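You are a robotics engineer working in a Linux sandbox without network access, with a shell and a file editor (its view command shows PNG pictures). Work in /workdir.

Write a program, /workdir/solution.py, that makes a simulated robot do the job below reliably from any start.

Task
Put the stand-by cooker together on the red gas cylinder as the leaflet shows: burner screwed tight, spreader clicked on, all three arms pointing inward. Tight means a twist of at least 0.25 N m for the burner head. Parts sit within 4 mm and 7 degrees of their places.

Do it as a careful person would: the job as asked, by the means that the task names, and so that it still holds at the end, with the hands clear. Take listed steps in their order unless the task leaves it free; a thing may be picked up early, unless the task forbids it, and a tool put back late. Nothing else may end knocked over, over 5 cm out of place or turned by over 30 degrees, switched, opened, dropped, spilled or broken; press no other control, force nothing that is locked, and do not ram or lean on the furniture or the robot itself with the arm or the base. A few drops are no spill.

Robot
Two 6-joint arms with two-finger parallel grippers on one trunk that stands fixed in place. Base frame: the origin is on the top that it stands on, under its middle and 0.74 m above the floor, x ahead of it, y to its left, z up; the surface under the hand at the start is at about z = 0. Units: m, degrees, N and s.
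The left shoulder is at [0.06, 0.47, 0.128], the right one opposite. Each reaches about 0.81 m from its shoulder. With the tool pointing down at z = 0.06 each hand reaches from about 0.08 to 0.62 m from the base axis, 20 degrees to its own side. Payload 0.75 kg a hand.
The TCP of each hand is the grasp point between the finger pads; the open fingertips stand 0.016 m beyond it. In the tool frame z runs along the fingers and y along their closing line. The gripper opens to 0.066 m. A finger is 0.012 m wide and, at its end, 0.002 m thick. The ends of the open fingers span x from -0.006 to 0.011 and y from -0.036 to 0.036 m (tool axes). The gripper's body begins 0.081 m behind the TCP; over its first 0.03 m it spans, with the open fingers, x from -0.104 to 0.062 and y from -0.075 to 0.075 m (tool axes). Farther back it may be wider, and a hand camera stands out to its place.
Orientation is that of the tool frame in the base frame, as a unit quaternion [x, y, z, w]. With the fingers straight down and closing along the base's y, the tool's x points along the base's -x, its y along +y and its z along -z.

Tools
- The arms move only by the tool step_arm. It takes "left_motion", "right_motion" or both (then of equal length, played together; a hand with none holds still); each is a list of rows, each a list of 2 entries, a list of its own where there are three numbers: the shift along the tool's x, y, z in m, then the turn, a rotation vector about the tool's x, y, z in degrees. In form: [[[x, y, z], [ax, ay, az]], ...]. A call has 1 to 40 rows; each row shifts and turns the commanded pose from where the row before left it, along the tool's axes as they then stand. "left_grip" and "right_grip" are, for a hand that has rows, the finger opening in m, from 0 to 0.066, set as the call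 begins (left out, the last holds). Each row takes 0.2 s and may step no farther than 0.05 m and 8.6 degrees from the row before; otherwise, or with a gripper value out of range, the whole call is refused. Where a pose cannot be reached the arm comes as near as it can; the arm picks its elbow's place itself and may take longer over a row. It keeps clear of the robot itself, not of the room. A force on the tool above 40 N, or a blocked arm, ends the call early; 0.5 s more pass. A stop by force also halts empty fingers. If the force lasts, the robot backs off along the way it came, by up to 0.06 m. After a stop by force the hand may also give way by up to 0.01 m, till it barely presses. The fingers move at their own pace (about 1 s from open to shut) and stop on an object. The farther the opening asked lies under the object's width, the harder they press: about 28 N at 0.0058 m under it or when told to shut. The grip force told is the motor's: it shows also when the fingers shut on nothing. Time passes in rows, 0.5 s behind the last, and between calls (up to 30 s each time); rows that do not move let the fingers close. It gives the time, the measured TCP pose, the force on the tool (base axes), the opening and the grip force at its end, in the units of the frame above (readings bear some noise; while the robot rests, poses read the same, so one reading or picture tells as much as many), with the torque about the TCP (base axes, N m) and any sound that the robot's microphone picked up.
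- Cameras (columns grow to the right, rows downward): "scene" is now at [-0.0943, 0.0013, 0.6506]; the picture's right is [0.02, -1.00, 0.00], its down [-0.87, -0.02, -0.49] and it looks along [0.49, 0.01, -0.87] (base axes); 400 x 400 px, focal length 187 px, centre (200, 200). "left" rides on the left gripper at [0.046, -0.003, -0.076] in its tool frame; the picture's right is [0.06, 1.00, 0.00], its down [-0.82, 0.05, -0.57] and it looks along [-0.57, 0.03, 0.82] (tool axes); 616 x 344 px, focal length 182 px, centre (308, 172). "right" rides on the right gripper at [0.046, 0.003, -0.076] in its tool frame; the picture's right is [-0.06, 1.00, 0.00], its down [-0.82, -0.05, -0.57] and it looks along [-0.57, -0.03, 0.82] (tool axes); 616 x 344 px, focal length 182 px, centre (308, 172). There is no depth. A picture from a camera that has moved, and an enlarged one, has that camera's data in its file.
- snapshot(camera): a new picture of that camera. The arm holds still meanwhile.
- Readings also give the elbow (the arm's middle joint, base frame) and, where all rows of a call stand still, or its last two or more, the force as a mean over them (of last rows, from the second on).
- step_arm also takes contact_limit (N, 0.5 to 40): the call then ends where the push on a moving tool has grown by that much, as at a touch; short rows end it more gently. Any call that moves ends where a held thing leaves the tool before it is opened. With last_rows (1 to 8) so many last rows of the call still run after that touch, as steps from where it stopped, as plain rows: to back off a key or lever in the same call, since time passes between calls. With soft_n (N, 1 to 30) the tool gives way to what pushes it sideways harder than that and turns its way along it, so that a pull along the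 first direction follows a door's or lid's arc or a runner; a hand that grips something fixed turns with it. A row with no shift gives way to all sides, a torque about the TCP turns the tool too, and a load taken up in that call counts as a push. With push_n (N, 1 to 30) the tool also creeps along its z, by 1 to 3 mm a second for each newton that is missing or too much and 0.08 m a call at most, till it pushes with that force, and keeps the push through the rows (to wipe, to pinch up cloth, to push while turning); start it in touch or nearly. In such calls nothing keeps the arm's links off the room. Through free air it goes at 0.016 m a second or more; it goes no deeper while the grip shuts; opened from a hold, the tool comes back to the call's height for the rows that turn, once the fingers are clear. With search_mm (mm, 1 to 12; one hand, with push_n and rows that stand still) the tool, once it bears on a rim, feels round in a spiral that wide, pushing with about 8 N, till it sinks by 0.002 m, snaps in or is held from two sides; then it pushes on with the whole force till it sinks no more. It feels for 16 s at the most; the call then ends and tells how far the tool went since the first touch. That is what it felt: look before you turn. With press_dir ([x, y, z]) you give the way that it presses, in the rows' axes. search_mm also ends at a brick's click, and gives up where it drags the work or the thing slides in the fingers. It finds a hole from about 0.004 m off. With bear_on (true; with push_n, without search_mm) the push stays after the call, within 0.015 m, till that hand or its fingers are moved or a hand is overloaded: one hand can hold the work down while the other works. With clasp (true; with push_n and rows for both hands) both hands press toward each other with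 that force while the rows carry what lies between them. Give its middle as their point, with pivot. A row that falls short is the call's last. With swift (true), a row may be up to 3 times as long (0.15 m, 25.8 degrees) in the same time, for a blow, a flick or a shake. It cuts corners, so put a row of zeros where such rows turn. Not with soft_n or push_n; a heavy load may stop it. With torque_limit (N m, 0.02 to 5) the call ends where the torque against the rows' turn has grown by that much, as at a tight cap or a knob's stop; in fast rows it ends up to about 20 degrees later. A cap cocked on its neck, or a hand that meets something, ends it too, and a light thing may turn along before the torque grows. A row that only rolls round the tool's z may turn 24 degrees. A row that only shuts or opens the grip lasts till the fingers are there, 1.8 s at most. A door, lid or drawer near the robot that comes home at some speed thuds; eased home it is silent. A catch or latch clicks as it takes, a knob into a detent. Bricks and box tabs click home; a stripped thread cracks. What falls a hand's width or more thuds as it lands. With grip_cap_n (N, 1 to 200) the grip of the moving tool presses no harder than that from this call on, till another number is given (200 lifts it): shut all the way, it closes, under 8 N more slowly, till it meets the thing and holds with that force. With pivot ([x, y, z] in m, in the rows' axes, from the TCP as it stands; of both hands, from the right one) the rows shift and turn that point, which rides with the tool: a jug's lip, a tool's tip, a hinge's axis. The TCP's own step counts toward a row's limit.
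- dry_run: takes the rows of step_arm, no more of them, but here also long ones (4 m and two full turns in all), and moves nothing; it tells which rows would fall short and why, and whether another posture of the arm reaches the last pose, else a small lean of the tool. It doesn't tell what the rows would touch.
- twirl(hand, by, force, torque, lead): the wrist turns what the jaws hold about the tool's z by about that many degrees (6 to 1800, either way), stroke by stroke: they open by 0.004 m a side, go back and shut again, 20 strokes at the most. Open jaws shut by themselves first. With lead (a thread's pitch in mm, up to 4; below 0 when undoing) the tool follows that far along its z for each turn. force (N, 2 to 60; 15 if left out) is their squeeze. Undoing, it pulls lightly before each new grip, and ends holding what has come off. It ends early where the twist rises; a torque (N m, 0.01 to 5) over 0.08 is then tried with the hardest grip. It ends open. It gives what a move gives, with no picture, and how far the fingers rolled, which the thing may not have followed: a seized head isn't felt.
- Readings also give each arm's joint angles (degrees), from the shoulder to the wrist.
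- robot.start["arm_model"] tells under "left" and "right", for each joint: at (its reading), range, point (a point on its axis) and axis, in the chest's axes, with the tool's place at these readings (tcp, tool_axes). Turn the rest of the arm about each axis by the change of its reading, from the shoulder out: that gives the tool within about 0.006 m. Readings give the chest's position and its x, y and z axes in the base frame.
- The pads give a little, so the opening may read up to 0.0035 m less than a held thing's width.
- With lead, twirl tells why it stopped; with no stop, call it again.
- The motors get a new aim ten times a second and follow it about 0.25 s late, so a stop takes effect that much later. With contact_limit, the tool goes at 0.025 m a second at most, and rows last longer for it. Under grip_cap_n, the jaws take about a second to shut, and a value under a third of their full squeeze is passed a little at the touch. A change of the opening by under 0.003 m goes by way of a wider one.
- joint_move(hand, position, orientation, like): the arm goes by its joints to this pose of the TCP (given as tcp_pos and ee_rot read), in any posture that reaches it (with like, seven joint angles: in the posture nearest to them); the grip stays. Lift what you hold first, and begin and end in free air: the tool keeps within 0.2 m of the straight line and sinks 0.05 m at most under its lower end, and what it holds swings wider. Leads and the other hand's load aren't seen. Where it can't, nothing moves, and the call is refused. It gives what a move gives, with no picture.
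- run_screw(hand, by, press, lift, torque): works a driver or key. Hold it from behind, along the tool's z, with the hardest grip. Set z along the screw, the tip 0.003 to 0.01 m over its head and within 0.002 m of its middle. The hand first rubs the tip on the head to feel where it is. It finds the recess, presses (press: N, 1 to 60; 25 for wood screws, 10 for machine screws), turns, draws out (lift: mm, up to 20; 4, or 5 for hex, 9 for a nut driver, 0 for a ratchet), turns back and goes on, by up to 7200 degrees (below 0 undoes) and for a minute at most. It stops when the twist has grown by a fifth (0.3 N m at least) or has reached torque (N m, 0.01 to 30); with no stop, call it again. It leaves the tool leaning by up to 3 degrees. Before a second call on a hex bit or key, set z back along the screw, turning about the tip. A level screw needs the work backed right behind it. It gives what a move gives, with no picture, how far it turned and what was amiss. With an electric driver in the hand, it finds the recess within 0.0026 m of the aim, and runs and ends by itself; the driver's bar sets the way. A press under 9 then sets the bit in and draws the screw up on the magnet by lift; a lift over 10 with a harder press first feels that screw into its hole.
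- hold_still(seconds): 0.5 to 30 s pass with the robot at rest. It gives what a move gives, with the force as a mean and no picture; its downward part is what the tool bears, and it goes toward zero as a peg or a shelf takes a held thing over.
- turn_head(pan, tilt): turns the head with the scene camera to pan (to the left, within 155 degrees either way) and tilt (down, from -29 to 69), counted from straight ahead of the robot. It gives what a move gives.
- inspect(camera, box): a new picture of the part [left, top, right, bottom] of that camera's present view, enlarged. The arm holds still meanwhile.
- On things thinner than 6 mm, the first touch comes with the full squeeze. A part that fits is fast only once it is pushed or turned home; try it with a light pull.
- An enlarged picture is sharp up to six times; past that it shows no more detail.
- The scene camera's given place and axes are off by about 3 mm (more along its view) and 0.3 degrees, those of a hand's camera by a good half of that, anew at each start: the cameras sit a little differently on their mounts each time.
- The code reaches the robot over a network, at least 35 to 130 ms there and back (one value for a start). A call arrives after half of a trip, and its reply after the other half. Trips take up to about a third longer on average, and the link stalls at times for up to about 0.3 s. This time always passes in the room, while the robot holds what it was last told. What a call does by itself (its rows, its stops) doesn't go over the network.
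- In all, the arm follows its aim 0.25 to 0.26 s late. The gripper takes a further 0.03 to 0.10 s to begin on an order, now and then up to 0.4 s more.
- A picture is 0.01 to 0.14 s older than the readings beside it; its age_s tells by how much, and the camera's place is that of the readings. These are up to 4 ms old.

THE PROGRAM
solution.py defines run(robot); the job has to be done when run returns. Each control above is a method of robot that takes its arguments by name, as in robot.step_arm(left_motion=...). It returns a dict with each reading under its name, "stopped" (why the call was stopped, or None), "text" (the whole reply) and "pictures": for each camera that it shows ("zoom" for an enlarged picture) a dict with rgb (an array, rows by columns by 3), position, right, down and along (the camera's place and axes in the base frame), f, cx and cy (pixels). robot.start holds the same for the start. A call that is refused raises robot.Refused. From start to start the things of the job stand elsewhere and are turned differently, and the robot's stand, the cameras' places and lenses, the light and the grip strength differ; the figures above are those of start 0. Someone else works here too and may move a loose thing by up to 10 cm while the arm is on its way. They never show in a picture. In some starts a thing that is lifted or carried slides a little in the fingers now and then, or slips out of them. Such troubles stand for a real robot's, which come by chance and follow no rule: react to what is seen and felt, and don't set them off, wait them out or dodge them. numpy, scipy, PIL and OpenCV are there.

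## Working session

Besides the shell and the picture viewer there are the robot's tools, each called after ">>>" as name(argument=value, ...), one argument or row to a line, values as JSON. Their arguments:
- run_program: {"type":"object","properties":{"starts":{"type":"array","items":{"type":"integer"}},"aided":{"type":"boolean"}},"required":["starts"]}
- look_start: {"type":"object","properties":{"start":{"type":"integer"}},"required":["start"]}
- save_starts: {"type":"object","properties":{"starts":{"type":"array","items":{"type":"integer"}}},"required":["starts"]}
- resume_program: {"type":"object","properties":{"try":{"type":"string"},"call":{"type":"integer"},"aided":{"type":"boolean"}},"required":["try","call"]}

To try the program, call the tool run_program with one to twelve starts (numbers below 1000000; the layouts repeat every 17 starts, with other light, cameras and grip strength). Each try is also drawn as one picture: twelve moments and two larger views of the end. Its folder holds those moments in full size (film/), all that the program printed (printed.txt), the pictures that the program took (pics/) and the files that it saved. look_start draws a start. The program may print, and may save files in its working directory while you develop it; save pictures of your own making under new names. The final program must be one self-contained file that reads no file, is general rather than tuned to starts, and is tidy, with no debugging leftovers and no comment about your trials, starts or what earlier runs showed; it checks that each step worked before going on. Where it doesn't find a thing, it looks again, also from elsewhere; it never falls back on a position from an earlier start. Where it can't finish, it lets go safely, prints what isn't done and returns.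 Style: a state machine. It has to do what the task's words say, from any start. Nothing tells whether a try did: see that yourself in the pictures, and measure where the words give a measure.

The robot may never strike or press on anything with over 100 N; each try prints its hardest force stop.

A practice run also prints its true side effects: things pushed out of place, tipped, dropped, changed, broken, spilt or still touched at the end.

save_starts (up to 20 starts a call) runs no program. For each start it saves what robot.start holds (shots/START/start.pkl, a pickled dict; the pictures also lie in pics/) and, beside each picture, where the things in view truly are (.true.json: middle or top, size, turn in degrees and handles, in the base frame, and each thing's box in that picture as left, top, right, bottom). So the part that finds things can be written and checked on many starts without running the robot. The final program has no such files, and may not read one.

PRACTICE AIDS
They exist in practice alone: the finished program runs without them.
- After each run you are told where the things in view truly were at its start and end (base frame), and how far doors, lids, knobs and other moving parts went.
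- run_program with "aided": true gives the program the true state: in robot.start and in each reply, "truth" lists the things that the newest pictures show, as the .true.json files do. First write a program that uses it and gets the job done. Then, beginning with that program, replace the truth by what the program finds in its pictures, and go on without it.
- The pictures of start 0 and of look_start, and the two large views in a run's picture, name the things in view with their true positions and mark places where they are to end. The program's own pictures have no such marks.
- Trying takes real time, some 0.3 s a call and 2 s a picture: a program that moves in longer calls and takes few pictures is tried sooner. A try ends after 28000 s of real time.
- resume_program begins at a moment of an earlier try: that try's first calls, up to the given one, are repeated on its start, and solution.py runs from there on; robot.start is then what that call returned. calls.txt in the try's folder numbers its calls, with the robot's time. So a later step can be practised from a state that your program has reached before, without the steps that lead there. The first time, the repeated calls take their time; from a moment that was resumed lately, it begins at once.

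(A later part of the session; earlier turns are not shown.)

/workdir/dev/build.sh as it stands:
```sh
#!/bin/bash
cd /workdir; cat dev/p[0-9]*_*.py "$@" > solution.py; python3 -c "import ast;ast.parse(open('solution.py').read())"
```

```bash
cd /workdir/dev; ./build.sh dev/xlog.py; cd ..; python3 -c "import solution"; cd dev; cat p10_geom.py p20_shape.py p30_parts.py
```

```text
"""Puts the stand-by gas cooker together: wind shield, burner head, flame spreader, three arms.

The program is a state machine (see Job).  Parts and hands are located by fitting the outlines of
their shapes to the edges in the pictures of the three cameras.  Lengths are in metres.
"""
import heapq
import itertools
import re
from collections import Counter, namedtuple

import cv2
import numpy as np
from scipy.optimize import least_squares
from scipy.spatial import ConvexHull
from scipy.spatial.transform import Rotation

MM = 0.001
DEG = np.pi / 180
UP = np.array([0.0, 0.0, 1.0])


# ---------------------------------------------------------------------------- poses

def pose(p=(0, 0, 0), rotvec=(0, 0, 0)):
    T = np.eye(4)
    T[:3, :3] = cv2.Rodrigues(np.array(rotvec, float))[0]
    T[:3, 3] = p
    return T


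def shift(x=0.0, y=0.0, z=0.0):
    return pose((x, y, z))


def turn(axis, degrees):
    return pose(rotvec=np.eye(3)['xyz'.index(axis)] * degrees * DEG)


def inv(T):
    U = np.eye(4)
    U[:3, :3] = T[:3, :3].T
    U[:3, 3] = -T[:3, :3].T @ T[:3, 3]
    return U


def apply(T, points):
    return np.asarray(points) @ T[:3, :3].T + T[:3, 3]


def rotvec(T):
    return Rotation.from_matrix(T[:3, :3]).as_rotvec()


def unit(v):
    return v / (np.linalg.norm(v, axis=-1, keepdims=True) + 1e-12)


def dot(a, b):
    return (a * b).sum(-1)


def angle(a, b):
    return np.arccos(np.clip(dot(unit(a), unit(b)), -1, 1)) / DEG


def heading(v):
    return np.arctan2(v[1], v[0]) / DEG


def wrap(degrees, period=360):
    return (degrees + period / 2) % period - period / 2


def aligning(a, b):
    """The least rotation that takes direction a to direction b."""
    axis = np.cross(a, b)
    if np.linalg.norm(axis) < 1e-9:
        axis = np.cross(a, [0.6, 0.8, 0.1])
    return pose(rotvec=unit(axis) * angle(a, b) * DEG)


def about(point, T):
    """The rotation T, made about a point."""
    return pose(point) @ T @ pose(-np.asarray(point))


def gap(A, B):
    """Distance and angle (degrees) between two poses."""
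    return np.linalg.norm(A[:3, 3] - B[:3, 3]), np.linalg.norm(rotvec(inv(A) @ B)) / DEG


def between(A, B, share):
    T = A @ pose(rotvec=rotvec(inv(A) @ B) * share)
    T[:3, 3] = A[:3, 3] + share * (B[:3, 3] - A[:3, 3])
    return T


# ---------------------------------------------------------------------------- shapes

# The way in which the colour changes on stepping from the background onto a part.
ANY, RED, DARK, BRASS, GREY = (0, 0, 0), (0.8, -0.5, -0.3), (-0.6, -0.6, -0.6), (0.3, 0.4, -0.85), (-0.85, -0.1, 0.5)
# Hues, as the ranges of log(red / green) and log(green / blue).
GREY_HUE, BRASS_HUE = ((-0.2, 0.25), (-0.15, 0.19)), ((0.0, 0.5), (0.45, 2.0))


class Shape:
    """A solid, kept as triangles (what it hides), sharp edges and turned faces (its outline) and blocks."""

    def __init__(self, hue=None):
        self.hue = hue
        self.triangles = np.zeros((0, 3, 3))
        self.edges = np.zeros((0, 17))  # point, tangent, two face normals, tone, convex, weight
        self.turned = []
        self.blocks = []

    def block(self, z0, z1, a=0.0, b=0.0, r=0.0, T=np.eye(4), wall=np.inf):
        """Adds room (mm) to keep out of: a box of half sides a and b, grown by r round its z; solid, or just a wall."""
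        self.blocks.append((T @ shift(z=(z0 + z1) / 2 * MM), np.array([a, b, (z1 - z0) / 2]) * MM, r * MM, wall * MM))
        return self

    @property
    def corners(self):
        return self.triangles.reshape(-1, 3)

    @property
    def middle(self):
        return (self.corners.min(0) + self.corners.max(0)) / 2

    @property
    def skin(self):
        """Points spread over the solid's edges."""
        return self.edges[np.unique(np.round(self.edges[:, :3] / 0.012), axis=0, return_index=True)[1], :3]

    def add(self, other, T):
        """Adds another shape at a pose."""
        self.triangles = np.vstack([self.triangles, apply(T, other.triangles)])
        e = other.edges
        self._add_edges(T, e[:, :3], e[:, 3:6], e[:, 6:9], e[:, 9:12], e[:, 12:15], e[:, 15:16], e[:, 16:])
        self.turned += [(T @ place, *rest) for place, *rest in other.turned]
        self.blocks += [(T @ place, *rest) for place, *rest in other.blocks]
        return self

    def _add_edges(self, T, points, tangents, n1, n2, tone, convex, weight):
        R, rows = T[:3, :3].T, np.ones((len(points), 1))
        self.edges = np.vstack([self.edges, np.hstack([
            apply(T, points), rows * tangents @ R, rows * n1 @ R, rows * n2 @ R,
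            rows * tone, rows * convex, rows * weight])])

    def _add_line(self, T, a, b, n1, n2, tone, convex, weight, step):
        count = max(1, round(np.linalg.norm(b - a) / (step * MM)))
        s = (np.arange(count)[:, None] + 1) / (count + 1)
        self._add_edges(T, a + s * (b - a), unit(b - a), n1, n2, tone, convex, weight)

    def _add_quads(self, T, a, b, c, d):
        quads = apply(T, np.stack([a, b, c, d], -2).reshape(-1, 4, 3))
        self.triangles = np.vstack([self.triangles, quads[:, [0, 1, 2]], quads[:, [0, 2, 3]]])

    def lathe(self, profile, tone, T=np.eye(4), step=1.5, weight=1.0, sides=24):
        """Adds a turned solid.  The profile (radius, height in mm) has the solid on its left."""
        profile = np.array(profile, float) * MM
        along = unit(np.diff(profile, axis=0))
        normals = along[:, ::-1] * [1, -1]

        def swept(rz, phi):
            return np.stack([rz[0] * np.cos(phi), rz[0] * np.sin(phi), rz[1] + 0 * phi], -1)

        rings = np.array([swept(p, np.linspace(0, 2 * np.pi, sides + 1)) for p in profile])
        self._add_quads(T, rings[:-1, :-1], rings[:-1, 1:], rings[1:, 1:], rings[1:, :-1])
        first, last = normals.copy(), normals.copy()
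        for i in range(1, len(profile) - 1):
            if angle(normals[i - 1], normals[i]) < 25:
                last[i - 1] = first[i] = unit(normals[i - 1] + normals[i])
                continue
            phi = np.linspace(0, 2 * np.pi, max(20, int(2 * np.pi * profile[i, 0] / (step * MM))), endpoint=False)
            self._add_edges(T, swept(profile[i], phi), swept((1, 0), phi + np.pi / 2), swept(normals[i - 1], phi),
                            swept(normals[i], phi), tone, along[i] @ normals[i - 1] < 0, weight)
        samples = []
        for i in range(len(along)):
            count = max(1, round(np.linalg.norm(profile[i + 1] - profile[i]) / (0.05 * step * MM)))
            s = (np.arange(count)[:, None] + 0.5) / count
            samples.append(np.hstack([profile[i] * (1 - s) + profile[i + 1] * s, first[i] * (1 - s) + last[i] * s]))
        self.turned.append((T, np.vstack(samples), tone, weight, step * MM))
        return self

    def prism(self, polygon, z0, z1, tone, T=np.eye(4), step=1.5, weight=1.0, caps=(0, 1), lid=None):
        """Adds a polygon (mm; solid on its left, seen whole from its first corner) drawn out along z.

        caps tells which ends have edges; a lid (a second polygon) makes the far end a ring."""
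        low, high = (np.c_[polygon, np.full(len(polygon), z)] * MM for z in (z0, z1))
        low2, high2 = np.roll(low, -1, 0), np.roll(high, -1, 0)
        self._add_quads(T, low, low2, high2, high)
        if lid is None:
            for ring, ring2 in ((low, low2), (high, high2)):
                self._add_quads(T, ring, ring2, 0 * ring + ring[0], 0 * ring + ring[0])
        elif len(lid):
            inner = np.c_[lid, np.full(len(lid), z1)] * MM
            self._add_quads(T, high, high2, np.roll(inner, -1, 0), inner)
        along = unit(low2 - low)
        normals = np.cross(along, UP)

        for i in range(len(polygon)):
            if angle(normals[i - 1], normals[i]) > 25:
                self._add_line(T, low[i], high[i], normals[i - 1], normals[i], tone, along[i] @ normals[i - 1] < 0, weight, step)
            if 0 in caps:
                self._add_line(T, low[i], low2[i], normals[i], -UP, tone, True, weight, step)
            if 1 in caps:
                self._add_line(T, high[i], high2[i], normals[i], UP, tone, True, weight, step)
        return self

    def hull(self, corners, tone, step=1.5, weight=1.0):
        """Adds the convex solid round some corners (mm)."""
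        hull = ConvexHull(np.array(corners, float) * MM)
        self.triangles = np.vstack([self.triangles, hull.points[hull.simplices]])
        for i, neighbours in enumerate(hull.neighbors):
            for k, j in enumerate(neighbours):
                n1, n2 = hull.equations[[i, j], :3]
                if i < j and angle(n1, n2) > 25 and weight:
                    a, b = hull.points[np.delete(hull.simplices[i], k)]
                    self._add_line(np.eye(4), a, b, n1, n2, tone, True, weight, step)
        return self

    def outline(self, eye):
        """The edges that face an eye: points, normals of their sight planes, tones and weights."""
        points, tangents, n1, n2, tones = (self.edges[:, k:k + 3] for k in range(0, 15, 3))
        convex, sight = self.edges[:, 15] > 0, unit(eye - points)
        front1, front2 = dot(n1, sight) > 0, dot(n2, sight) > 0
        planes = unit(np.cross(tangents, sight))
        planes *= np.where(dot(planes, n1 + n2) < 0, -1, 1)[:, None]
        rim = front1 != front2
        rows = [np.hstack([points, planes, tones * rim[:, None], self.edges[:, 16:] * np.where(rim, 1, 0.6)[:, None]])
                [np.where(convex, front1 | front2, front1 & front2)]]
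        for T, samples, tone, weight, step in self.turned:
            x, y, z = apply(inv(T), eye)
            r, h, nr, nz = samples.T
            cos = (nr * r + nz * (h - z)) / (np.maximum(nr, 1e-9) * np.hypot(x, y) + 1e-12)
            r, h, nr, nz, cos = np.vstack([samples.T, cos])[:, (np.abs(cos) < 1) & (nr > 0.01)]
            half = np.arccos(cos)
            strides = np.sqrt(np.diff(r) ** 2 + np.diff(h) ** 2 + (np.diff(half) * r[1:]) ** 2)
            spaced = np.nonzero(np.diff(np.round(np.cumsum(np.minimum(strides / step, 1)))))[0]
            r, h, nr, nz, half = (values[spaced] for values in (r, h, nr, nz, half))
            for side in (-1, 1):
                phi = np.arctan2(y, x) + side * half
                c, s, ones = np.cos(phi), np.sin(phi), np.ones((len(phi), 1))
                rows.append(np.hstack([apply(T, np.c_[r * c, r * s, h]), unit(np.c_[nr * c, nr * s, nz]) @ T[:3, :3].T,
                                       ones * tone, ones * weight]))
        rows = np.vstack(rows)
        return rows[rows[:, 9] > 0]


def rectangle(a, b):
    return [(-a, -b), (a, -b), (a, b), (-a, b)]


def hidden(points, triangles, margin=2 * MM):
    """Which points lie behind a triangle; both are in the frame of a camera."""
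    triangles = triangles[triangles[:, :, 2].min(1) > 0.005]
    flat = (triangles[:, :, :2] / triangles[:, :, 2:]).astype(np.float32)
    spots = (points[:, :2] / points[:, 2:]).astype(np.float32)
    low, high = flat.min(1), flat.max(1)
    i, j = np.nonzero((spots[:, :1] >= low[:, 0]) & (spots[:, :1] <= high[:, 0])
                      & (spots[:, 1:] >= low[:, 1]) & (spots[:, 1:] <= high[:, 1]))
    arms = flat[j] - spots[i, None]
    areas = arms[:, [1, 2, 0], 0] * arms[:, [2, 0, 1], 1] - arms[:, [1, 2, 0], 1] * arms[:, [2, 0, 1], 0]
    total = areas.sum(1, keepdims=True)
    shares = areas / np.where(np.abs(total) < 1e-12, np.nan, total)
    covers = (shares > -1e-4).all(1) & (dot(shares, 1 / triangles[j, :, 2]) * (points[i, 2] - margin) > 1)
    result = np.zeros(len(points), bool)
    result[i[covers]] = True
    return result


def make_cylinder():
    body = [(56, 14.4), (68, 17.8), (77.5, 22.1), (85.8, 25.9), (89.6, 33.1), (91, 42), (90.7, 85), (88.9, 96.4),
            (84.4, 104.5), (77.5, 111.4), (68.2, 117.5), (55.9, 121.6), (41.4, 124.9), (24, 126.8), (0, 127.5)]
    s = Shape().lathe(body, RED, step=2.5, weight=0.5, sides=32)
    s.lathe([(12, 126), (12, 158), (0, 158)], ANY, sides=12).lathe([(4.6, 158), (4.3, 178), (0, 178)], ANY, sides=8)
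    return s.block(0, 102, r=90).block(0, 115, r=78).block(0, 126, r=56).block(0, 154, r=58).block(0, 178, r=12)


def make_socket():
    s = Shape().prism(rectangle(8.2, 7), 116, 158, RED, caps=(1,), lid=rectangle(5.5, 4.5)).block(100, 158, 8, 7)
    return s.prism(rectangle(5.5, 4.5)[::-1], 157, 158, ANY, caps=(1,), lid=(), weight=1.5)


def make_shield():
    profile = [(6, 0), (28.5, 0), (56, 19), (56, 33), (54, 33), (54, 20), (28, 2), (6, 2), (6, 0)]
    return Shape(GREY_HUE).lathe(profile, GREY, step=2.5, sides=32).block(0, 12, r=42).block(10, 33, r=56, wall=4)


def make_head():
    profile = [(0, 0), (9.7, 0), (9.7, 25), (26, 37), (26, 57), (4, 57), (4, 63), (0, 63)]
    return Shape(GREY_HUE).lathe(profile, GREY).block(0, 63, r=4).block(0, 30, r=12).block(30, 57, r=24)


def make_spreader():
    s = Shape(BRASS_HUE).lathe([(0, 0), (20.4, 0), (20.4, 8.7)], BRASS, weight=0.5).block(0, 12, r=22)
    return s.lathe([(0, 8.7), (21.9, 8.7), (21.9, 11.6), (0, 11.6)], BRASS)


def make_arm():
    """A pot support arm: its foot at the origin, its bar along x."""
    profile = [(5, 94.5), (12.5, 101.3), (42, 106), (42, 115), (-1.7, 115), (-5, 111.7), (-5, 0), (5, 0)]
    s = Shape(GREY_HUE).prism(profile, -4, 4, DARK, turn('x', 90))
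    return s.block(0, 115, 5, 4).block(103, 115, 23.5, 4, T=shift(18.5 * MM))


def make_holder():
    T = shift(14 * MM)
    s = Shape().prism(rectangle(45.7, 85.7), 0, 12, ANY, T, step=4, weight=0.5).block(0, 12, 45, 85, T=T)
    for y in (-55, 0, 55):
        T = shift(y=y * MM)
        s.prism(rectangle(11, 10), 12, 51, ANY, T, step=2.5, weight=0.5, caps=(1,), lid=rectangle(5.5, 4.5))
        s.block(0, 51, 11, 10, T=T)
    return s


def make_leaflet():
    """The leaflet's printed face, leaning back from its foot; other leaflets may stand beside it."""
    T = turn('y', 20)
    return Shape().prism(rectangle(0.5, 210), 0, 282, ANY, T, step=8).block(0, 290, 100, 700, T=T @ shift(0.1))


def make_stand():
    """The robot's own fixed parts: the head's pole and the arms' bases."""
    s = Shape().block(0, 700, r=30).block(0, 70, r=50)
    for y in (-0.47, 0.47):
        s.block(0, 150, r=60, T=shift(0.06, y)).block(0, 20, r=95, T=shift(0.06, y))
    return s


def make_fingers(width):
    s = Shape()
    tip = [(-2.2, 0.3, 1.3, 16.5), (7.9, 0.3, 1.3, 16.5), (19.4, 2.8, 21.4, -37), (-18.4, 3.9, 21.4, -37)]
    root = [(20, 4, 26, -36), (-19, 4, 23, -37), (27, 5, 29, -42), (27, 5, 29, -52), (-26, 5, 29, -52), (20, 6, 27, -72), (-20, 6, 27, -72)]
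    for side, (corners, weight) in itertools.product((-1, 1), ((tip, 1), (root, 0))):
        s.hull([(x, side * (y + width / 2 / MM), z) for x, *ys, z in corners for y in ys], DARK, 1.0, weight)
    s.edges = s.edges[s.edges[:, 2] > -30 * MM]
    return s


def hand_balls(width):
    """Balls (x, y, z, radius) in the tool's frame that take in the fingers, the gripper and its cameras."""
    levels = [(16, -3, 8, 2), (3, -7, 11, 6), (-10, -10, 14, 11), (-23, -14, 17, 16), (-37, -19, 20, 23), (-50, -26, 27, 29), (-68, -20, 20, 27)]
    fingers = [(x, side * (width / 2 / MM + y), z, 0) for z, x0, x1, thick in levels
               for x in (x0, (x0 + x1) / 2, x1) for y in (thick / 6, thick) for side in (-1, 1)]
    rail = [(0, y, -92, 21) for y in range(-60, 61, 20)]
    cameras = [(50, 0, -84, 14), (30, 0, -88, 10), (-80, -12, -120, 25), (-80, 12, -120, 25), (-45, 0, -130, 22)]
    return np.array(fingers + rail + cameras + [(0, 0, z, 36) for z in (-120, -145, -170, -200)]) * MM
```

```bash
cd /workdir/dev; cat p80_scene.py
```

```text
# ---------------------------------------------------------------------------- the things of the job

def spun(T, step, span=360):
    return [turn('z', a) @ T for a in range(0, span, step)]


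def around(reach, step, rise=0.0):
    """Shifts across the table, and up and down by a rise."""
    return grid((reach, step), (reach, step), (rise, rise or 1))


class Thing(Body):
    """Something to be found.

    rests are the poses in which it may stand or lie at the origin; sway (degrees) and heave (mm) tell how
    far it may seem to be off them.  It is sought in steps of step; the likeness sure will do if there is
    no better one, and one that is higher by lead ends the search."""

    name, make, rests, sway, heave, step = '', None, [np.eye(4)], (0.3, 0.3, 3), 0, 0.005
    sure, lead = 0.5, 0.0

    def __init__(self, T=np.eye(4), parent=None):
        super().__init__(type(self).make(), T, parent=parent)
        self.known = False

    @property
    def located(self):
        """Whether it is known where this is, or what it sits on; a thing in a hand doesn't count."""
        return getattr(self.chain[-1], 'known', False)

    @property
    def resting(self):
        """The pose to be expected, without the lean and height that a hand's errors lend it."""
        top = apply(self.T, [0, 0, 0.14])
        return shift(*top[:2]) @ turn('z', heading(self.T[:3, 0]))

    @property
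    def stances(self):
        """The poses that a close look has to try."""
        return [self.resting]

    def rests_near(self, T):
        """Its rests, with their middles over that of a pose."""
        middle = self.shape.middle
        return [pose((apply(T, middle) - apply(R, middle)) * [1, 1, 0]) @ R for R in self.rests]


class Leaflet(Thing):
    name, make, sway, sure, step = 'leaflet', make_leaflet, (0.2, 1, 2), 0.5, 0.01
    rests = [turn('z', a) for a in range(-15, 16, 3)]


class Cylinder(Thing):
    name, make, heave, sure = 'cylinder', make_cylinder, 4, 0.54

    @property
    def rests(self):
        return spun(turn('z', heading(self.T[:3, 0]) - 60), 5, 120)


class Socket(Thing):
    name, make, sure = 'socket', make_socket, 0.56


class Holder(Thing):
    name, make, rests, sure = 'arm holder', make_holder, spun(np.eye(4), 8), 0.58


class Part(Thing):
    """Something to be mounted.

    grasps are (cost, tool pose) pairs, which may be turned by any of spins; the fingers come opened to
    opening, read within widths when they hold, and let go by opening to parting.
    entry, release and seat are the heights of its foot over the cylinder's bottom where it meets what
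    takes it, where it is let go and where it ends; play (mm, degrees) is how loosely it sits there."""

    spins, lifts, step, lead = spun(np.eye(4), 10), (0.06,), 0.004, 0.1
    grasps, opening, widths, parting = [], 0.066, (0, 0), 0.066
    entry, release, seat, play = 0, 0, 0, (0.3, 0.5)
    tall = 0.0  # how much farther than usual it reaches up between the fingers
    slide = 0.012  # how far it can slide in the fingers
    aside = 0.0  # how far it has to be held aside for the cylinder to be seen
    strayed = False  # whether it has been lost from a hand or from its place

    @property
    def stances(self):
        return [self.T, *self.rests_near(self.T)]

    @property
    def poised(self):
        """Its pose; if it sits loosely on something, the upright one in the middle of its play."""
        if self.parent is None:
            return self.T
        return self.parent.world @ pose(self.T[:3, 3]) @ turn('z', heading(self.T[:3, 0]))

    def backed(self, tools, share=1.0):
        """Tool poses drawn back along the fingers till these are clear of the part, or by a share of that."""
        tools, way = tools.copy(), tools[..., :3, 2]
        tools[..., :3, 3] -= share * way * (0.05 + self.tall * way[..., 2:] ** 4)
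        return tools


class Shield(Part):
    name, make, sway, sure = 'wind shield', make_shield, (1, 1, 0), 0.48
    grasps = [((lean / 20) ** 2, shift(-0.055, 0, 0.028) @ downward(90, lean) @ shift(z=-0.008)) for lean in range(-30, 31, 10)]
    opening, widths, parting, aside = 0.026, (0.0008, 0.006), 0.018, 0.09
    entry, release, seat, play = 0.178, 0.160, 0.158, ((1, 1, 0.3), 0.5)


class Head(Part):
    name, make, sway, sure = 'burner head', make_head, (5, 5, 0), 0.47
    rests = [shift(z=0.002)] + spun(shift(z=0.026) @ turn('y', 73) @ shift(z=-0.039), 12)
    widths, pitch = (0.046, 0.054), 0.0015
    entry, release, seat, play = 0.178, 0.167, 0.160, ((0.3, 0.3, 1.5), 0.5)

    @staticmethod
    def grasp(lean):
        return shift(z=0.047) @ downward(0, lean) @ shift(z=-0.005)

    @property
    def grasps(self):
        return [(((lean - 15) / 25) ** 2, self.grasp(lean)) for lean in range(-60, 61, 10)]


class Spreader(Part):
    name, make, rests, sway, sure, step = 'flame spreader', make_spreader, [shift(z=0.004)], (8, 8, 0), 0.55, 0.003
    grasps = [((lean / 20) ** 2, shift(z=0.009) @ downward(0, lean) @ shift(-0.002, 0, -0.01 - abs(lean) * 0.08 * MM))
              for lean in range(-30, 31, 10)]
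    opening, widths, parting = 0.062, (0.037, 0.046), 0.056
    entry, release, seat = 0.2235, 0.2165, 0.2165


class Arm(Part):
    name, make, sway, sure = 'pot support arm', make_arm, (1.5, 1.5, 3), 0.55
    rests = [T for side in (-90, 90) for T in spun(shift(z=0.004) @ turn('x', side) @ shift(z=-0.07), 8)]
    spins, lifts, tall, slide = [np.eye(4)], (0.012, 0.03, 0.06), 0.028, 0.045
    # By its flat sides; by its edges, clear of its bar; by the fingertips if it lies.  The camera keeps its foot in sight.
    grasps = [((height - 60) / 12 + (lean / 45) ** 2, shift(z=height * MM) @ downward(0, lean))
              for height in (60, 66, 72) for lean in (0, 10, 20, 30, 40)]
    grasps += [(1 + (lean / 45) ** 2, shift(z=height * MM) @ downward(yaw, lean) @ shift(7 * MM)) for yaw in (-90, 90)
               for height, lean in ((71, 35), (70, 42), (76, 42), (70, 50), (77, 50), (70, 57))]
    grasps += [(4, shift(z=0.054) @ downward(yaw, lean) @ shift(z=-0.013)) for yaw in (-90, 90) for lean in (58, 64, 70)]
    opening, widths, parting = 0.021, (0.005, 0.0115), 0.017
    entry, release, seat, play = 0.158, 0.135, 0.128, (0.4, 1)


SOCKETS = [turn('z', 120 * k) @ shift(0.075) @ turn('z', 180) for k in range(3)]
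SLOTS = [shift(0, y, 0.015) @ turn('y', 1) for y in (-0.055, 0, 0.055)]


class Turned(Setback):
    """A part lies otherwise than it seemed from afar."""


class Lost(Setback):
    """A thing is not where it was."""

    def __init__(self, thing):
        super().__init__(f'the {thing.name} is not where it was')
        self.thing = thing


class Scene:
    """Where the things are, and the looks that tell."""

    TILES = [np.array(list(itertools.product((0.03, 0.62), ys, (0, 0.05)))) for ys in ((0.04, 0.5), (-0.33, 0.14))]

    def __init__(self):
        self.stand = Body(make_stand(), np.eye(4))
        self.leaflet, self.cylinder, self.holder = Leaflet(), Cylinder(), Holder()
        self.shield, self.head, self.spreader = Shield(), Head(), Spreader()
        self.arms = [Arm(parent=self.holder).expect(T, Arm.play) for T in SLOTS]
        self.sockets = [Socket(T, self.cylinder) for T in SOCKETS]
        self.parts = [self.shield, self.head, self.spreader, *self.arms]
        self.things = [self.leaflet, self.cylinder, self.holder, *self.parts, *self.sockets]
        self.mounted = []

    def arm_at(self, base, T):
        return next((arm for arm in self.arms if arm.parent is base and np.linalg.norm((arm.T - T)[:2, 3]) < 0.02), None)

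    def socket_at(self, place):
        return min(self.sockets, key=lambda socket: gap(socket.T, place))

    def lose(self, thing):
        """Notes that it is no longer known where a thing is."""
        thing.place(thing.world, None)
        thing.known, thing.strayed = False, True
        self.mounted = [part for part in self.mounted if part is not thing]

    def family(self, thing):
        """A thing and what sits on it."""
        return [other for other in self.things if thing in other.chain]

    def others(self, thing=None):
        """The known things that are neither this one, nor on it, nor in a hand."""
        return [other for other in self.things if thing not in other.chain and other.located]

    def room(self, without=None, floor=Room.FLOOR):
        return Room([self.stand, *self.others(without)], floor)

    def cast(self, view, without=()):
        """The bodies that may hide something in a view."""
        return [view.carrier, *(thing for thing in self.others() + self.held if thing not in without)]

    def whole(self, thing, members=None):
        """The shape of a thing together with what sits on it, or of some of these, in the thing's frame."""
        shape = Shape(thing.shape.hue)
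        for member in members or self.family(thing):
            shape.add(member.shape, inv(thing.world) @ member.world)
        return shape

    def spot(self, thing, camera, views):
        """Seeks a thing where it last was, then all over the table in some views; tells whether it is found."""
        shape, others, room = self.whole(thing), [camera.body, *self.others(thing)], self.room(thing, floor=-1)
        doubt, found = ((4, 4, thing.heave), thing.sway), []

        def free(places):
            return room.clearance((np.pad(places[:, :2], ((0, 0), (0, 2))) + [0, 0, 0.015, 0])[:, None]) > 0.012

        def matches(view, poses, shifts, step):
            results = sweep(view, shape, poses, shifts, step, doubt, others)
            return [(likeness, guess) for likeness, guess in results if free(apply(guess.T, [shape.middle]))[0]]

        def guesses():
            if thing.known:
                yield thing.world
            places = grid((0.34, thing.step), (0.45, thing.step), (0, 1)) + [0.35, 0.08, 0]
            for view in views:
                results = matches(view, thing.rests, places[free(places)], thing.step)
                middles = np.array([apply(guess.T, shape.middle) for _, guess in results])
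                for k in leaders([likeness - 0.55 * thing.sure for likeness, _ in results] or [0], middles, 0.02, 2):
                    yield results[k][1].T

        for T in guesses():
            view = camera.view(margin(apply(T, shape.corners), 0.015))
            found += matches(view, thing.rests_near(T), around(0.02, thing.step / 2), thing.step / 2)
            if best(found)[0] > thing.sure + thing.lead:
                break
        likeness, guess = best(found)
        if likeness > thing.sure:
            thing.place(guess.T, None)
            thing.known = True
        return likeness > thing.sure

    def recall(self, part, camera):
        """Seeks a strayed part in the holder and on the cylinder; tells whether it is found."""
        berths = [(self.cylinder, np.eye(4))]
        if part in self.arms:
            berths = [(self.holder, T @ shift(z=-part.seat)) for T in SLOTS] + [(self.cylinder, T) for T in SOCKETS]
        for base, place in berths:
            if base.known and not self.arm_at(base, place):
                part.place(base.world @ place @ shift(z=part.seat), base)
                view = camera.view(margin(apply(part.world, part.shape.corners), 0.02))
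                if self.fathom(view, part, place) > part.sure:
                    return True
        self.lose(part)
        return False

    def sight(self, hand, thing, reach=0.02):
        """Finds a thing again with a hand's camera, near where it was."""
        view = hand.view(margin(apply(thing.world, thing.shape.corners), reach))
        likeness, guess = best(sweep(view, self.whole(thing), thing.stances, around(reach, 0.002, 0.004), 0.002,
                                     (3, thing.sway), self.cast(view, self.family(thing)), 3))
        if likeness < 0.45:
            raise Lost(thing)
        thing.place(guess.T)
        if thing is self.cylinder:
            self.swivel(view)

    def swivel(self, view):
        """Finds out from its sockets whether the cylinder has been turned."""
        cylinder, riders = self.cylinder, self.sockets + [arm for arm in self.arms if arm.parent is self.cylinder]
        shape, others = self.whole(cylinder, riders), self.cast(view, riders)
        poses = [cylinder.T @ turn('z', a) for a in range(-24, 25)]
        likeness, guess = best(sweep(view, shape, poses, around(MM, MM), 1.5 * MM, (0.7, (0.1, 0.1, 1)), others, 3))
        if likeness > max(Socket.sure, view.match(Body(shape, cylinder.T), others) + 0.15):
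            cylinder.place(guess.T)

    @property
    def held(self):
        return [thing for thing in self.things if thing.parent not in (None, *self.things)]

    def refine(self, views, doubts, spreads=(1.2, 0.8, 0.5, 0.3)):
        """Fits things, with what sits on them, to views from one place; gives each one's best match."""
        members = [member for thing in doubts for member in self.family(thing)]
        others = self.cast(views[0])
        for thing, doubt in doubts.items():
            thing.expect(thing.T, doubt)
        fit([(view, member) for view in views for member in members], others, spreads, trust=0.15)
        for thing in doubts:
            thing.expect(thing.T)
        return {member: max(view.match(member, others) for view in views) for member in members}

    def seek(self, view, thing, frame, poses, shifts, doubt, wary=0.0):
        """Finds a thing that may have shifted; a frame on it is tried at some poses and shifts.  Gives its likeness.

        A new pose has to fit better than the old one; the more wary, the better for each mm and degree."""
        shape, others = Shape(thing.shape.hue).add(thing.shape, inv(frame)), self.cast(view, self.family(thing))
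        stayed = Body(shape, thing.world @ frame, doubt)
        fit([(view, stayed)], others, (1, 0.7, 0.5, 0.3), trust=0.15)
        options = [(view.likeness(stayed, others), stayed), *sweep(view, shape, poses, shifts, MM, doubt, others, 4)]
        odds = [likeness - 0.08 * (body is not stayed) - wary * np.dot(gap(stayed.T, body.T), (1 / MM, 1)) for likeness, body in options]
        likeness, found = options[np.argmax(odds)]
        thing.place(found.T @ inv(frame))
        return likeness

    def gauge(self, view, part, grasp):
        """Finds how a part sits in the fingers, where it may have slid or swung."""
        tool = part.world @ grasp
        across = unit(np.cross(tool[:3, 1], UP))
        down = np.cross(tool[:3, 1], across)
        shifts = (grid((0.008, MM), (part.slide / 2 + 0.004, MM)) + [0, part.slide / 2 - 0.004]) @ [across, down]
        poses = [tool @ turn('y', a) for a in range(-24, 25, 2)]
        return self.seek(view, part, grasp, poses, shifts, ((1.5, 0.4, 1.5), (0.7, 2, 0.7)), wary=0.004)

    def fathom(self, view, part, place):
        """Finds how deep a part sits in its place."""
        depth = (part.entry - part.seat) / 2
        middle = part.parent.world @ place @ shift(z=part.seat + depth)
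        return self.seek(view, part, np.eye(4), [middle], grid((0.002, MM), (0.002, MM), (depth + 0.002, MM)), (1, 1))

    def hoisted(self, view, height):
        """Whether the holder has come up with an arm that was raised by some height."""
        holder, start = self.holder, self.holder.T
        shifts = grid((0.004, MM), (0.004, MM), (height / 2, MM))
        likeness = self.seek(view, holder, np.eye(4), [shift(z=height / 2) @ start], shifts, (1.5, 1.5))
        rise = holder.T[2, 3] - start[2, 3]
        holder.place(start)
        return likeness > 0.5 and rise > 6 * MM

    def sheathed(self, view, arm):
        """Whether an arm's foot is hidden, as it is inside a socket."""
        eye = apply(inv(arm.world), view.camera[:3, 3])
        pixels = view.project(apply(arm.world, unit(eye * [1, 1, 0]) * 3 * MM + np.outer([2, 3, 4, 5], UP) * MM))
        return not view.holds(pixels).all() or sample(view.tint(GREY_HUE), pixels).mean() < 0.5

    def seated(self, part, loose):
        """Whether a part on the cylinder sits as it should, or, if it may be loose, as it should when just let go."""
        place = self.socket_at(part.T).T if part in self.arms else np.eye(4)
        off = inv(place) @ part.T
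        highest = (part.release if loose and part is self.head else part.seat) + 4.5 * MM
        return np.linalg.norm(off[:2, 3]) < 3 * MM and off[2, 3] < highest and angle(off[:3, 2], UP) < 6

    def mount(self, part):
        place = self.socket_at(part.T).T if part in self.arms else np.eye(4)
        part.expect(place @ shift(z=part.T[2, 3] if part is self.head else part.seat), part.play)
        if part not in self.mounted:
            self.mounted.append(part)


def margin(points, width):
    """Points that take in some others with a margin."""
    return np.vstack([points[::5] + width * way for way in (*np.eye(3), *-np.eye(3))])


def best(results):
    return max(results, key=lambda result: result[0], default=(0.0, None))
```

```bash
cd /workdir/dev; cat p60_hand.py p90_moves.py
```

```text
# ---------------------------------------------------------------------------- the hands

class Setback(Exception):
    """A step did not go as it should."""


def zoom_box(pixels, size, margin=6):
    """The part of a picture, of the picture's proportions, that takes in these pixels."""
    low, high = np.clip(pixels.min(0) - margin, 0, size), np.clip(pixels.max(0) + margin, 0, size)
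    span = size * np.clip(((high - low) / size).max(), 1 / 6, 1)
    corner = np.clip((low + high - span) / 2, 0, size - span)
    return [int(round(v)) for v in (*corner, *(corner + span))]


class HeadCamera:
    """The camera on the pole."""

    def __init__(self, robot):
        self.robot, self.body, self.whole = robot, Body(Shape(), np.eye(4)), None

    def face(self, pan, tilt):
        self.robot.turn_head(pan=pan, tilt=tilt)
        self.body.place(np.eye(4))
        picture = self.robot.snapshot(camera='scene')['pictures']['scene']
        self.whole = View(picture, self.body, camera_pose(picture))

    def correct(self, thing):
        """Shifts the camera along its view, with a thing that it has found, till that stands on the table."""
        along = self.whole.camera[:3, 2]
        change = pose(-along * thing.T[2, 3] / along[2])
        self.body.place(change @ self.body.T)
        thing.place(change @ thing.T)

    def view(self, points):
        box = zoom_box(self.whole.project(points), self.whole.size)
        picture = self.robot.inspect(camera='scene', box=box)['pictures']['zoom']
        return View(picture, self.body, camera_pose(picture))


class Hand:
    """One arm with its gripper and camera.  Poses are true ones; joint angles are as they are read."""

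    TRIM_DOUBT = np.array([1.5, 1.0, 1.0, 2.5, 2.0, 3.5, 1.0, 1.0, 2.0, 8.0, 8.0, 1.5])
    PARK = np.array([5.0, -37, 102, 0, 114, 5])
    STUCK = 0.06  # a joint isn't asked to move by fewer degrees
    LAGS = np.array([[-0.1, -1.7, -0.75, -0.25, -0.3, -0.2], [0.2, -0.4, 0.3, 0.25, 0.3, 0.2]])  # aim less reading, going down and up
    LAG_DOUBT = np.array([0.3, 1.0, 0.7, 0.5, 0.5, 0.4])

    def __init__(self, robot, name):
        self.robot, self.name, self.reply = robot, name, robot.start
        self.linkage = Linkage(robot.start['arm_model'][name], robot.start['chest position'])
        self.trim = np.zeros(12)  # joint offsets (degrees), shifts of tool and base (mm)
        self.lags = self.LAGS.copy()
        self.aim, self.adrift, self.parked = self.reading, True, False
        self.picture = robot.start['pictures'][name]
        self.mount = self.read_mount = inv(self.reading) @ camera_pose(self.picture)
        self.body = Body(None, self.pose)

    def value(self, key):
        return self.reply[f'{self.name}_{key}']

    @property
    def reading(self):
        return pose(self.value('tcp_pos'), Rotation.from_quat(self.value('ee_rot')).as_rotvec())

    @property
    def joints(self):
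        return self.linkage.inverse(self.reading)

    @property
    def pose(self):
        return self.pose_at(self.joints)

    @property
    def twist(self):
        """The torque with which the wrist turns what it holds."""
        return -np.dot(self.value('moment'), self.pose[:3, 2])

    def pose_at(self, q, trim=None):
        trim = self.trim if trim is None else trim
        return pose(trim[9:] * MM) @ self.linkage.forward(q + trim[:6]) @ pose(trim[6:9] * MM)

    def joints_for(self, T):
        return self.linkage.inverse(pose(-self.trim[9:] * MM) @ T @ pose(-self.trim[6:9] * MM)) - self.trim[:6]

    def balls_at(self, q, balls):
        """Where the forearm and some balls that ride on the tool are, for rows of joint angles."""
        elbow, wrist, T = self.linkage.links(q + self.trim[:6])
        riders = (balls[:, :3] + self.trim[6:9] * MM) @ np.swapaxes(T[..., :3, :3], -1, -2) + T[..., None, :3, 3]
        forearm = wrist[..., None, :] + np.linspace(0.12, 1, 7)[:, None] * (elbow - wrist)[..., None, :]
        centres = np.concatenate([riders, forearm], -2) + self.trim[9:] * MM
        radii = np.broadcast_to(np.r_[balls[:, 3], np.full(7, 0.036)][:, None], centres.shape[:-1] + (1,))
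        return np.concatenate([centres, radii], -1)

    # ---- seeing

    def view(self, points=None):
        """A new picture, enlarged round the points if some are given."""
        if points is None:
            picture = self.robot.snapshot(camera=self.name)['pictures'][self.name]
        else:
            whole = View(self.picture, self.body, self.mount)
            box = zoom_box(whole.project(points), whole.size)
            picture = self.robot.inspect(camera=self.name, box=box)['pictures']['zoom']
        self.body.shape = make_fingers(self.value('width'))
        return View(picture, self.body, self.mount)

    def calibrate(self, looks, body):
        """Learns how the hand truly stands from (view, joint angles) pairs that show a body and the open fingers.

        Gives the worst miss (mm) that remains."""
        fingers = Body(self.body.shape, np.eye(4), (2, 0.1))
        for view, _ in looks:
            view.carrier, view.mount = Body(None, np.eye(4)), self.read_mount
        fit([(view, fingers) for view, _ in looks], spreads=(3, 2, 1.5, 1, 0.5, 0.3))
        self.mount = inv(fingers.T) @ self.read_mount
        fixes, centre, self.trim = [], apply(body.T, body.shape.middle), 0 * self.trim

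        def misses(trim, pairs):
            errors = [self.pose_at(q, trim) @ inv(T) for q, T in pairs]
            return np.ravel([np.r_[(apply(E, centre) - centre) / MM, rotvec(E) / DEG / 0.3] for E in errors])

        def solve(pairs):
            trim = least_squares(lambda t: np.r_[t / self.TRIM_DOUBT, misses(t, pairs)], self.trim).x
            return np.abs(misses(trim, pairs)).max(), trim

        for view, q in looks:
            view.carrier, view.mount = Body(fingers.shape, self.pose_at(q), (10, 4)), self.mount
            if orient(view, body, [view.carrier]) > 0.45:
                fixes.append((q, view.carrier.T))
                self.trim = solve(fixes)[1]
        miss, trim = solve(fixes) if len(fixes) > 2 else (np.inf, 0 * self.trim)
        if miss > 3 and len(fixes) > 3:
            miss, trim = min(map(solve, itertools.combinations(fixes, 3)), key=lambda result: result[0])
        self.trim = trim
        self.body.T = self.pose
        return miss

    # ---- moving

    def call(self, control, **arguments):
        self.reply = getattr(self.robot, control)(**arguments)
        self.body.T = self.pose
        return self.reply['stopped']

    def play(self, aims, grip=None, **options):
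        """Commands these poses, a row each; tells why the arm stopped early, if it did."""
        rows = []
        for T in aims:
            count = int(max(np.array(gap(self.aim, T)) / (0.048, 8.4))) + 1
            for k in range(count):
                D = inv(self.aim) @ between(self.aim, T, 1 / (count - k))
                rows.append([D[:3, 3].tolist(), (rotvec(D) / DEG).tolist()])
                self.aim = self.aim @ pose(D[:3, 3], rotvec(D))
        if grip is not None:
            options[f'{self.name}_grip'] = grip
        for first in range(0, len(rows), 40):
            stopped = self.call('step_arm', **{f'{self.name}_motion': rows[first:first + 40]}, **options)
            if stopped or 'push_n' in options:
                self.aim, self.adrift = self.reading, True
                return stopped
        return None

    def rest(self, rows=3, **options):
        return self.play([self.aim] * rows, **options)

    def grip(self, width):
        self.rest(1, grip=width)
        return self.value('width')

    def resync(self):
        """Sets the commanded pose outright, as it isn't known exactly after a touch."""
        self.call('joint_move', hand=self.name, position=self.aim[:3, 3].tolist(), like=list(self.value('joint angles')),
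                  orientation=Rotation.from_matrix(self.aim[:3, :3]).as_quat().tolist())
        self.adrift = False

    def load(self, q):
        """By how much each joint's lag is to be scaled: the shoulder's grows with the reach."""
        reach = np.linalg.norm((self.linkage.links(q)[1] - self.linkage.shoulder)[:2])
        return np.array([1, max(reach / 0.4, 0.3), 1, 1, 1, 1])

    def glide(self, route, stride, pause=1, learn=False, **options):
        """Moves evenly along joint waypoints, leading each joint by the lag that its friction causes."""
        before = self.joints
        route = np.array([before, *route])
        fine = np.vstack([before, *(np.linspace(a, b, 21)[1:] for a, b in zip(route, route[1:]))])
        tools = self.linkage.forward(fine)
        turned = Rotation.from_matrix(np.swapaxes(tools[:-1, :3, :3], 1, 2) @ tools[1:, :3, :3]).magnitude() / DEG
        shifted = np.linalg.norm(np.diff(tools[:, :3, 3], axis=0), axis=1)
        effort = np.r_[0, np.cumsum(np.maximum(shifted / stride, turned / 7.0) + 1e-9)]
        count = int(np.ceil(effort[-1])) + 1
        paces = np.cumsum(np.r_[0.5, np.ones(count - 2), 0.5]) * effort[-1] / (count - 1)
        aims, stuck, way = [], before, np.zeros(6)
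        for q in np.array([np.interp(paces, effort, column) for column in fine.T]).T:
            moves = np.abs(q - stuck) > self.STUCK
            way, stuck = np.where(moves, np.sign(q - stuck), way), np.where(moves, q, stuck)
            aims.append(self.linkage.forward(q + self.load(q) * (self.lags.mean(0) + way * (self.lags[1] - self.lags[0]) / 2)))
        self.parked = False
        stopped = self.play(aims + aims[-1:] * pause, **options)
        if learn and not stopped:
            after, goal = self.joints, route[-1]
            for j in np.nonzero(way)[0]:
                side, moved = int(way[j] > 0), abs(after[j] - before[j]) > 0.05
                change = goal[j] - after[j] if moved else way[j] * np.clip(abs(goal[j] - after[j]), 0.12, 0.4)
                self.lags[side, j] += 0.5 * change
            self.lags = np.clip(self.lags, self.LAGS - self.LAG_DOUBT, self.LAGS + self.LAG_DOUBT)
        return stopped

    def follow(self, route, stride=0.035, pause=3, **options):
        stopped = self.glide(route, stride, pause, learn=True, **options)
        if stopped:
            raise Setback(f'the {self.name} hand was stopped: {stopped}')

    def trace(self, poses):
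        """Joint waypoints through some poses, as far as the joints' limits allow."""
        q = np.unwrap(np.vstack([self.joints, self.joints_for(np.array(poses))]), period=360, axis=0)[1:]
        return np.clip(q, *(self.linkage.limits + [3, -3]).T)

    def straight(self, T):
        return self.trace([between(self.pose, T, share) for share in (0.25, 0.5, 0.75, 1)])

    def line(self, T, stride=0.008):
        self.follow(self.straight(T), stride)
        if gap(self.pose, T)[0] > 0.014:
            raise Setback(f'the {self.name} hand is held up')

    def slopes(self, point):
        """How far a degree of each joint moves a point of the tool."""
        q = self.joints
        return (self.pose_at(q + 0.1 * np.eye(6)) - self.pose_at(q))[:, :3] @ np.r_[point, 1] / 0.1

    def centre(self, point, target, within, tries=6):
        """Brings a point of the tool over a target, mostly by the joints that stick the least."""
        for _ in range(tries):
            miss = target - apply(self.pose, point)
            level = abs(miss[2]) < 1.5 * MM
            if level and np.linalg.norm(miss[:2]) < within:
                return
            ease, axes = ([1, 0, 0.1, 0.8, 1.5, 0], 2) if level else ([1, 0.5, 0.1, 0.8, 1.5, 0], 3)
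            change = ease * (np.linalg.pinv(self.slopes(point).T[:axes] * ease, 0.02) @ miss[:axes])
            self.follow([self.joints + change], 0.004, pause=2)

    def dip(self, point, depth):
        """Lowers a point of the tool by the shoulder alone, so that no other joint breaks loose."""
        first = self.linkage.inverse(self.aim)
        last = first.copy()
        last[1] = self.joints[1] - depth / self.slopes(point)[1, 2] + self.lags[1, 1] * self.load(first)[1]
        stopped = self.play(self.linkage.forward(np.vstack([np.linspace(first, last, 6)[1:], last, last])))
        if stopped:
            raise Setback(f'the {self.name} hand was stopped: {stopped}')


# ---------------------------------------------------------------------------- choosing grasps and postures

Move = namedtuple('Move', 'hand part spin grasp place')
HOVER = 0.025  # how far over its place a carried part halts


class Planner:
    """Chooses the hand, grasp and posture for each step."""

    def __init__(self, scene, hands):
        self.scene, self.hands = scene, hands
        self.shunned = []  # (hand, joint angles) where something went wrong

    def cost(self, hand, tools, weights, room, width):
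        """The cost of passing through some tool poses, for many choices of each."""
        q = hand.joints_for(np.stack(tools, -3))
        cost = (strain(q) * weights).sum(-1)
        fine = np.isfinite(cost)
        if fine.any():
            cost[fine] += crowding(room.clearance(hand.balls_at(q[fine], hand_balls(width))).min(-1))
        for other, bad in self.shunned:
            cost += (other is hand) * 2 * np.exp(-(((q[..., 0, :] - bad) / 15) ** 2).sum(-1))
        return cost

    def taking(self, hand, part, tools, room):
        stops = [tools, part.backed(tools, 0.5), part.backed(tools), shift(z=part.lifts[-1]) @ tools]
        return self.cost(hand, stops, [0.5, 0.1, 0.1, 0.2], room, part.opening)

    def placing(self, hand, part, tools, room):
        """tools are the poses that would hold the part at the height of the cylinder's bottom."""
        entry, low, over = (shift(z=z) @ tools for z in (part.entry, part.release - MM, part.entry + HOVER))
        return self.cost(hand, [entry, low, over, part.backed(low)], [0.8, 0.2, 0.1, 0.1], room, part.parting)

    def places(self, part):
        """Where on the cylinder a part may go."""
        if not isinstance(part, Arm):
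            return np.array(part.spins)
        return np.array([T for T in SOCKETS if not self.scene.arm_at(self.scene.cylinder, T)])

    def move(self, part):
        """The best way to mount a round part."""
        room, options = self.scene.room(part, floor=-0.01), []
        costs, grasps = (np.array(column) for column in zip(*part.grasps))
        spins = np.array(part.spins)
        for hand in self.hands:
            take = self.taking(hand, part, part.world @ spins @ grasps[:, None], room)
            put = self.placing(hand, part, self.scene.cylinder.resting @ spins @ grasps[:, None], room)
            options += [(costs[k] + take[k].min() + put[k].min(), Move(hand, part, spins[take[k].argmin()], grasps[k], spins[put[k].argmin()]))
                        for k in range(len(grasps))]
        return cheapest(options, f'no hand can take the {part.name} to its place')

    def onward(self, move):
        """The best place for a part as it now sits in the hand."""
        places = self.places(move.part)
        costs = self.placing(move.hand, move.part, self.scene.cylinder.resting @ places @ inv(move.part.T), self.scene.room())
        if isinstance(move.part, Arm):
            costs += 1000 * np.array([gap(T, move.place)[0] for T in places])
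        return move._replace(place=cheapest(zip(costs, places), f'the {move.part.name} cannot be brought to its place'))

    def lookout(self, move):
        """A posture near its place from which the held part leaves the cylinder in sight."""
        hand, part = move[:2]
        C, over = self.scene.cylinder.resting, shift(z=part.entry + HOVER) @ inv(part.T)
        last = hand.joints_for(C @ move.place @ over)
        if not part.aside:
            return last
        tools = C @ np.array(part.spins) @ shift(part.aside) @ over
        q = hand.joints_for(tools)
        costs = self.cost(hand, [tools], [0.3], self.scene.room(), part.parting) + np.abs(q - last) @ [3, 3, 3, 1, 1, 0.3] / 50
        return cheapest(zip(costs, q), 'the cylinder cannot be seen past the part')

    def laying(self, hand, part):
        """The tool pose that lays a held part on the free table before the robot, as flat as may be."""
        points = np.vstack([apply(part.T, part.shape.skin), [(0, 0, 0.02)]])
        tools, costs = [], []
        for yaw, lean in itertools.product(range(0, 360, 30), range(-60, 61, 10)):
            R = downward(yaw, lean)
            R[:3, 3] = -apply(R @ part.T, part.shape.middle) * [1, 1, 0] + (2 * MM - apply(R, points)[:, 2].min()) * UP
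            for place in grid((0.08, 0.04), (0.2, 0.04), (0, 1)) + [0.2, 0.05, 0]:
                tools.append(pose(place) @ R)
                costs.append(apply(R @ part.T, part.shape.middle)[2] / 0.003)
        tools, room = np.array(tools), self.scene.room(floor=-0.02)
        costs += self.cost(hand, [tools, shift(z=0.06) @ tools], [0.5, 0.1], room, part.opening)
        middles = (tools @ part.T @ np.r_[part.shape.middle, 1]) * [1, 1, 0, 0] + [0, 0, 0.01, 0]
        costs += crowding(self.scene.room(floor=-1).clearance(middles[:, None]) - 0.04, 0.01)
        return cheapest(zip(costs, tools), f'there is no room to lay the {part.name} down')

    def arm_move(self):
        """The first move of the cheapest way to fill the sockets; an arm may change hands by way of a socket."""
        scene, sample = self.scene, self.scene.arms[0]
        C = scene.cylinder.resting
        arms = [scene.arm_at(scene.cylinder, T) for T in SOCKETS]
        arms += [arm for arm in scene.arms if arm.located and arm not in arms]
        spots = [C @ T @ shift(z=sample.seat) for T in SOCKETS] + [arm.world for arm in arms[3:]]
        fixed = [scene.stand] + [thing for thing in scene.others() if thing not in scene.arms]
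        costs, grasps = (np.array(column) for column in zip(*sample.grasps))
        queue, order = [(0.0, 0, frozenset(k for k, arm in enumerate(arms) if arm), None)], itertools.count(1)
        held = {k for k, arm in enumerate(arms) if arm and arm.parent is scene.holder}
        ends = {k for k in held if abs(arms[k].T[1, 3]) > 0.02}  # the holder, with no other arm in it, tends to cling to these
        reached = {}
        while queue and frozenset(range(3)) not in reached:
            so_far, _, taken, first = heapq.heappop(queue)
            if taken in reached:
                continue
            reached[taken] = (so_far - 1000 * sum(k < 3 for k in taken), first)
            for source, hand in itertools.product(taken, self.hands):
                room = Room(fixed + [Body(sample.shape, spots[k]) for k in taken - {source}], -0.003)
                take = costs + self.taking(hand, sample, spots[source] @ grasps, room)
                if taken & ends == taken & held == {source}:
                    take += 6
                for goal in set(range(3)) - taken if np.isfinite(take).any() else ():
                    total = 4 + take + self.placing(hand, sample, C @ SOCKETS[goal] @ grasps, room)
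                    move = first or Move(hand, arms[source], np.eye(4), grasps[total.argmin()], SOCKETS[goal])
                    if np.isfinite(total.min()):
                        heapq.heappush(queue, (so_far + total.min(), next(order), taken - {source} | {goal}, move))
        move = cheapest(reached.values(), '')
        if move is None:
            raise Setback('no hand can take an arm to a free socket')
        return move

    def stroke(self):
        """The best way to turn the mounted head: a hand, a grasp, and the headings at which a stroke begins and ends."""
        head, options = self.scene.head, []
        axis, headings = pose(self.scene.cylinder.resting[:3, 3] + head.seat * UP), np.arange(540, -540, -10)
        spins = np.array([turn('z', a) for a in headings])
        for hand, lean in itertools.product(self.hands, (0, 8, 16, 24, 32)):
            grasp = head.grasp(lean)
            tools = axis @ spins @ grasp
            costs = 0.3 * self.cost(hand, [tools, shift(z=0.03) @ tools], [1, 0.01], self.scene.room(head), head.opening)
            q = hand.joints_for(tools)
            for first, count in itertools.product(range(36), range(6, 33, 2)):
                run = slice(first, first + count + 1)
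                if np.abs(np.diff(q[run], axis=0)).max() < 25:
                    options.append((costs[run].mean() + lean / 8 + 25 / count, (hand, grasp, headings[run][0], headings[run][-1])))
        return cheapest(options, 'no hand can turn the burner head')

    def views(self, hand, thing, point, distance):
        """Postures from which a hand's camera has a point in sight: (cost, joint angles, direction), the best first."""
        tools = np.array([looking(point, distance, yaw, lean) for yaw in range(0, 360, 15) for lean in (0, 15, 30, 45)])
        q, eyes = hand.joints_for(tools), (tools @ hand.mount)[:, :3, 3]
        sights = point + np.linspace(0.3, 0.9, 8)[:, None] * (eyes - point)[:, None]
        clear = np.minimum(self.scene.room().clearance(hand.balls_at(q, hand_balls(0.066))) - 0.035,
                           self.scene.room(thing).clearance(np.pad(sights, ((0, 0), (0, 0), (0, 1)))) - 0.01)
        costs = np.where(clear > 0, strain(q), np.inf)
        return [(costs[k], q[k], unit(eyes[k] - point)) for k in np.argsort(costs) if costs[k] < 5]


def cheapest(options, complaint):
    cost, choice = min(options, key=lambda option: option[0], default=(np.inf, None))
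    if not np.isfinite(cost):
        raise Setback(complaint)
    return choice
```

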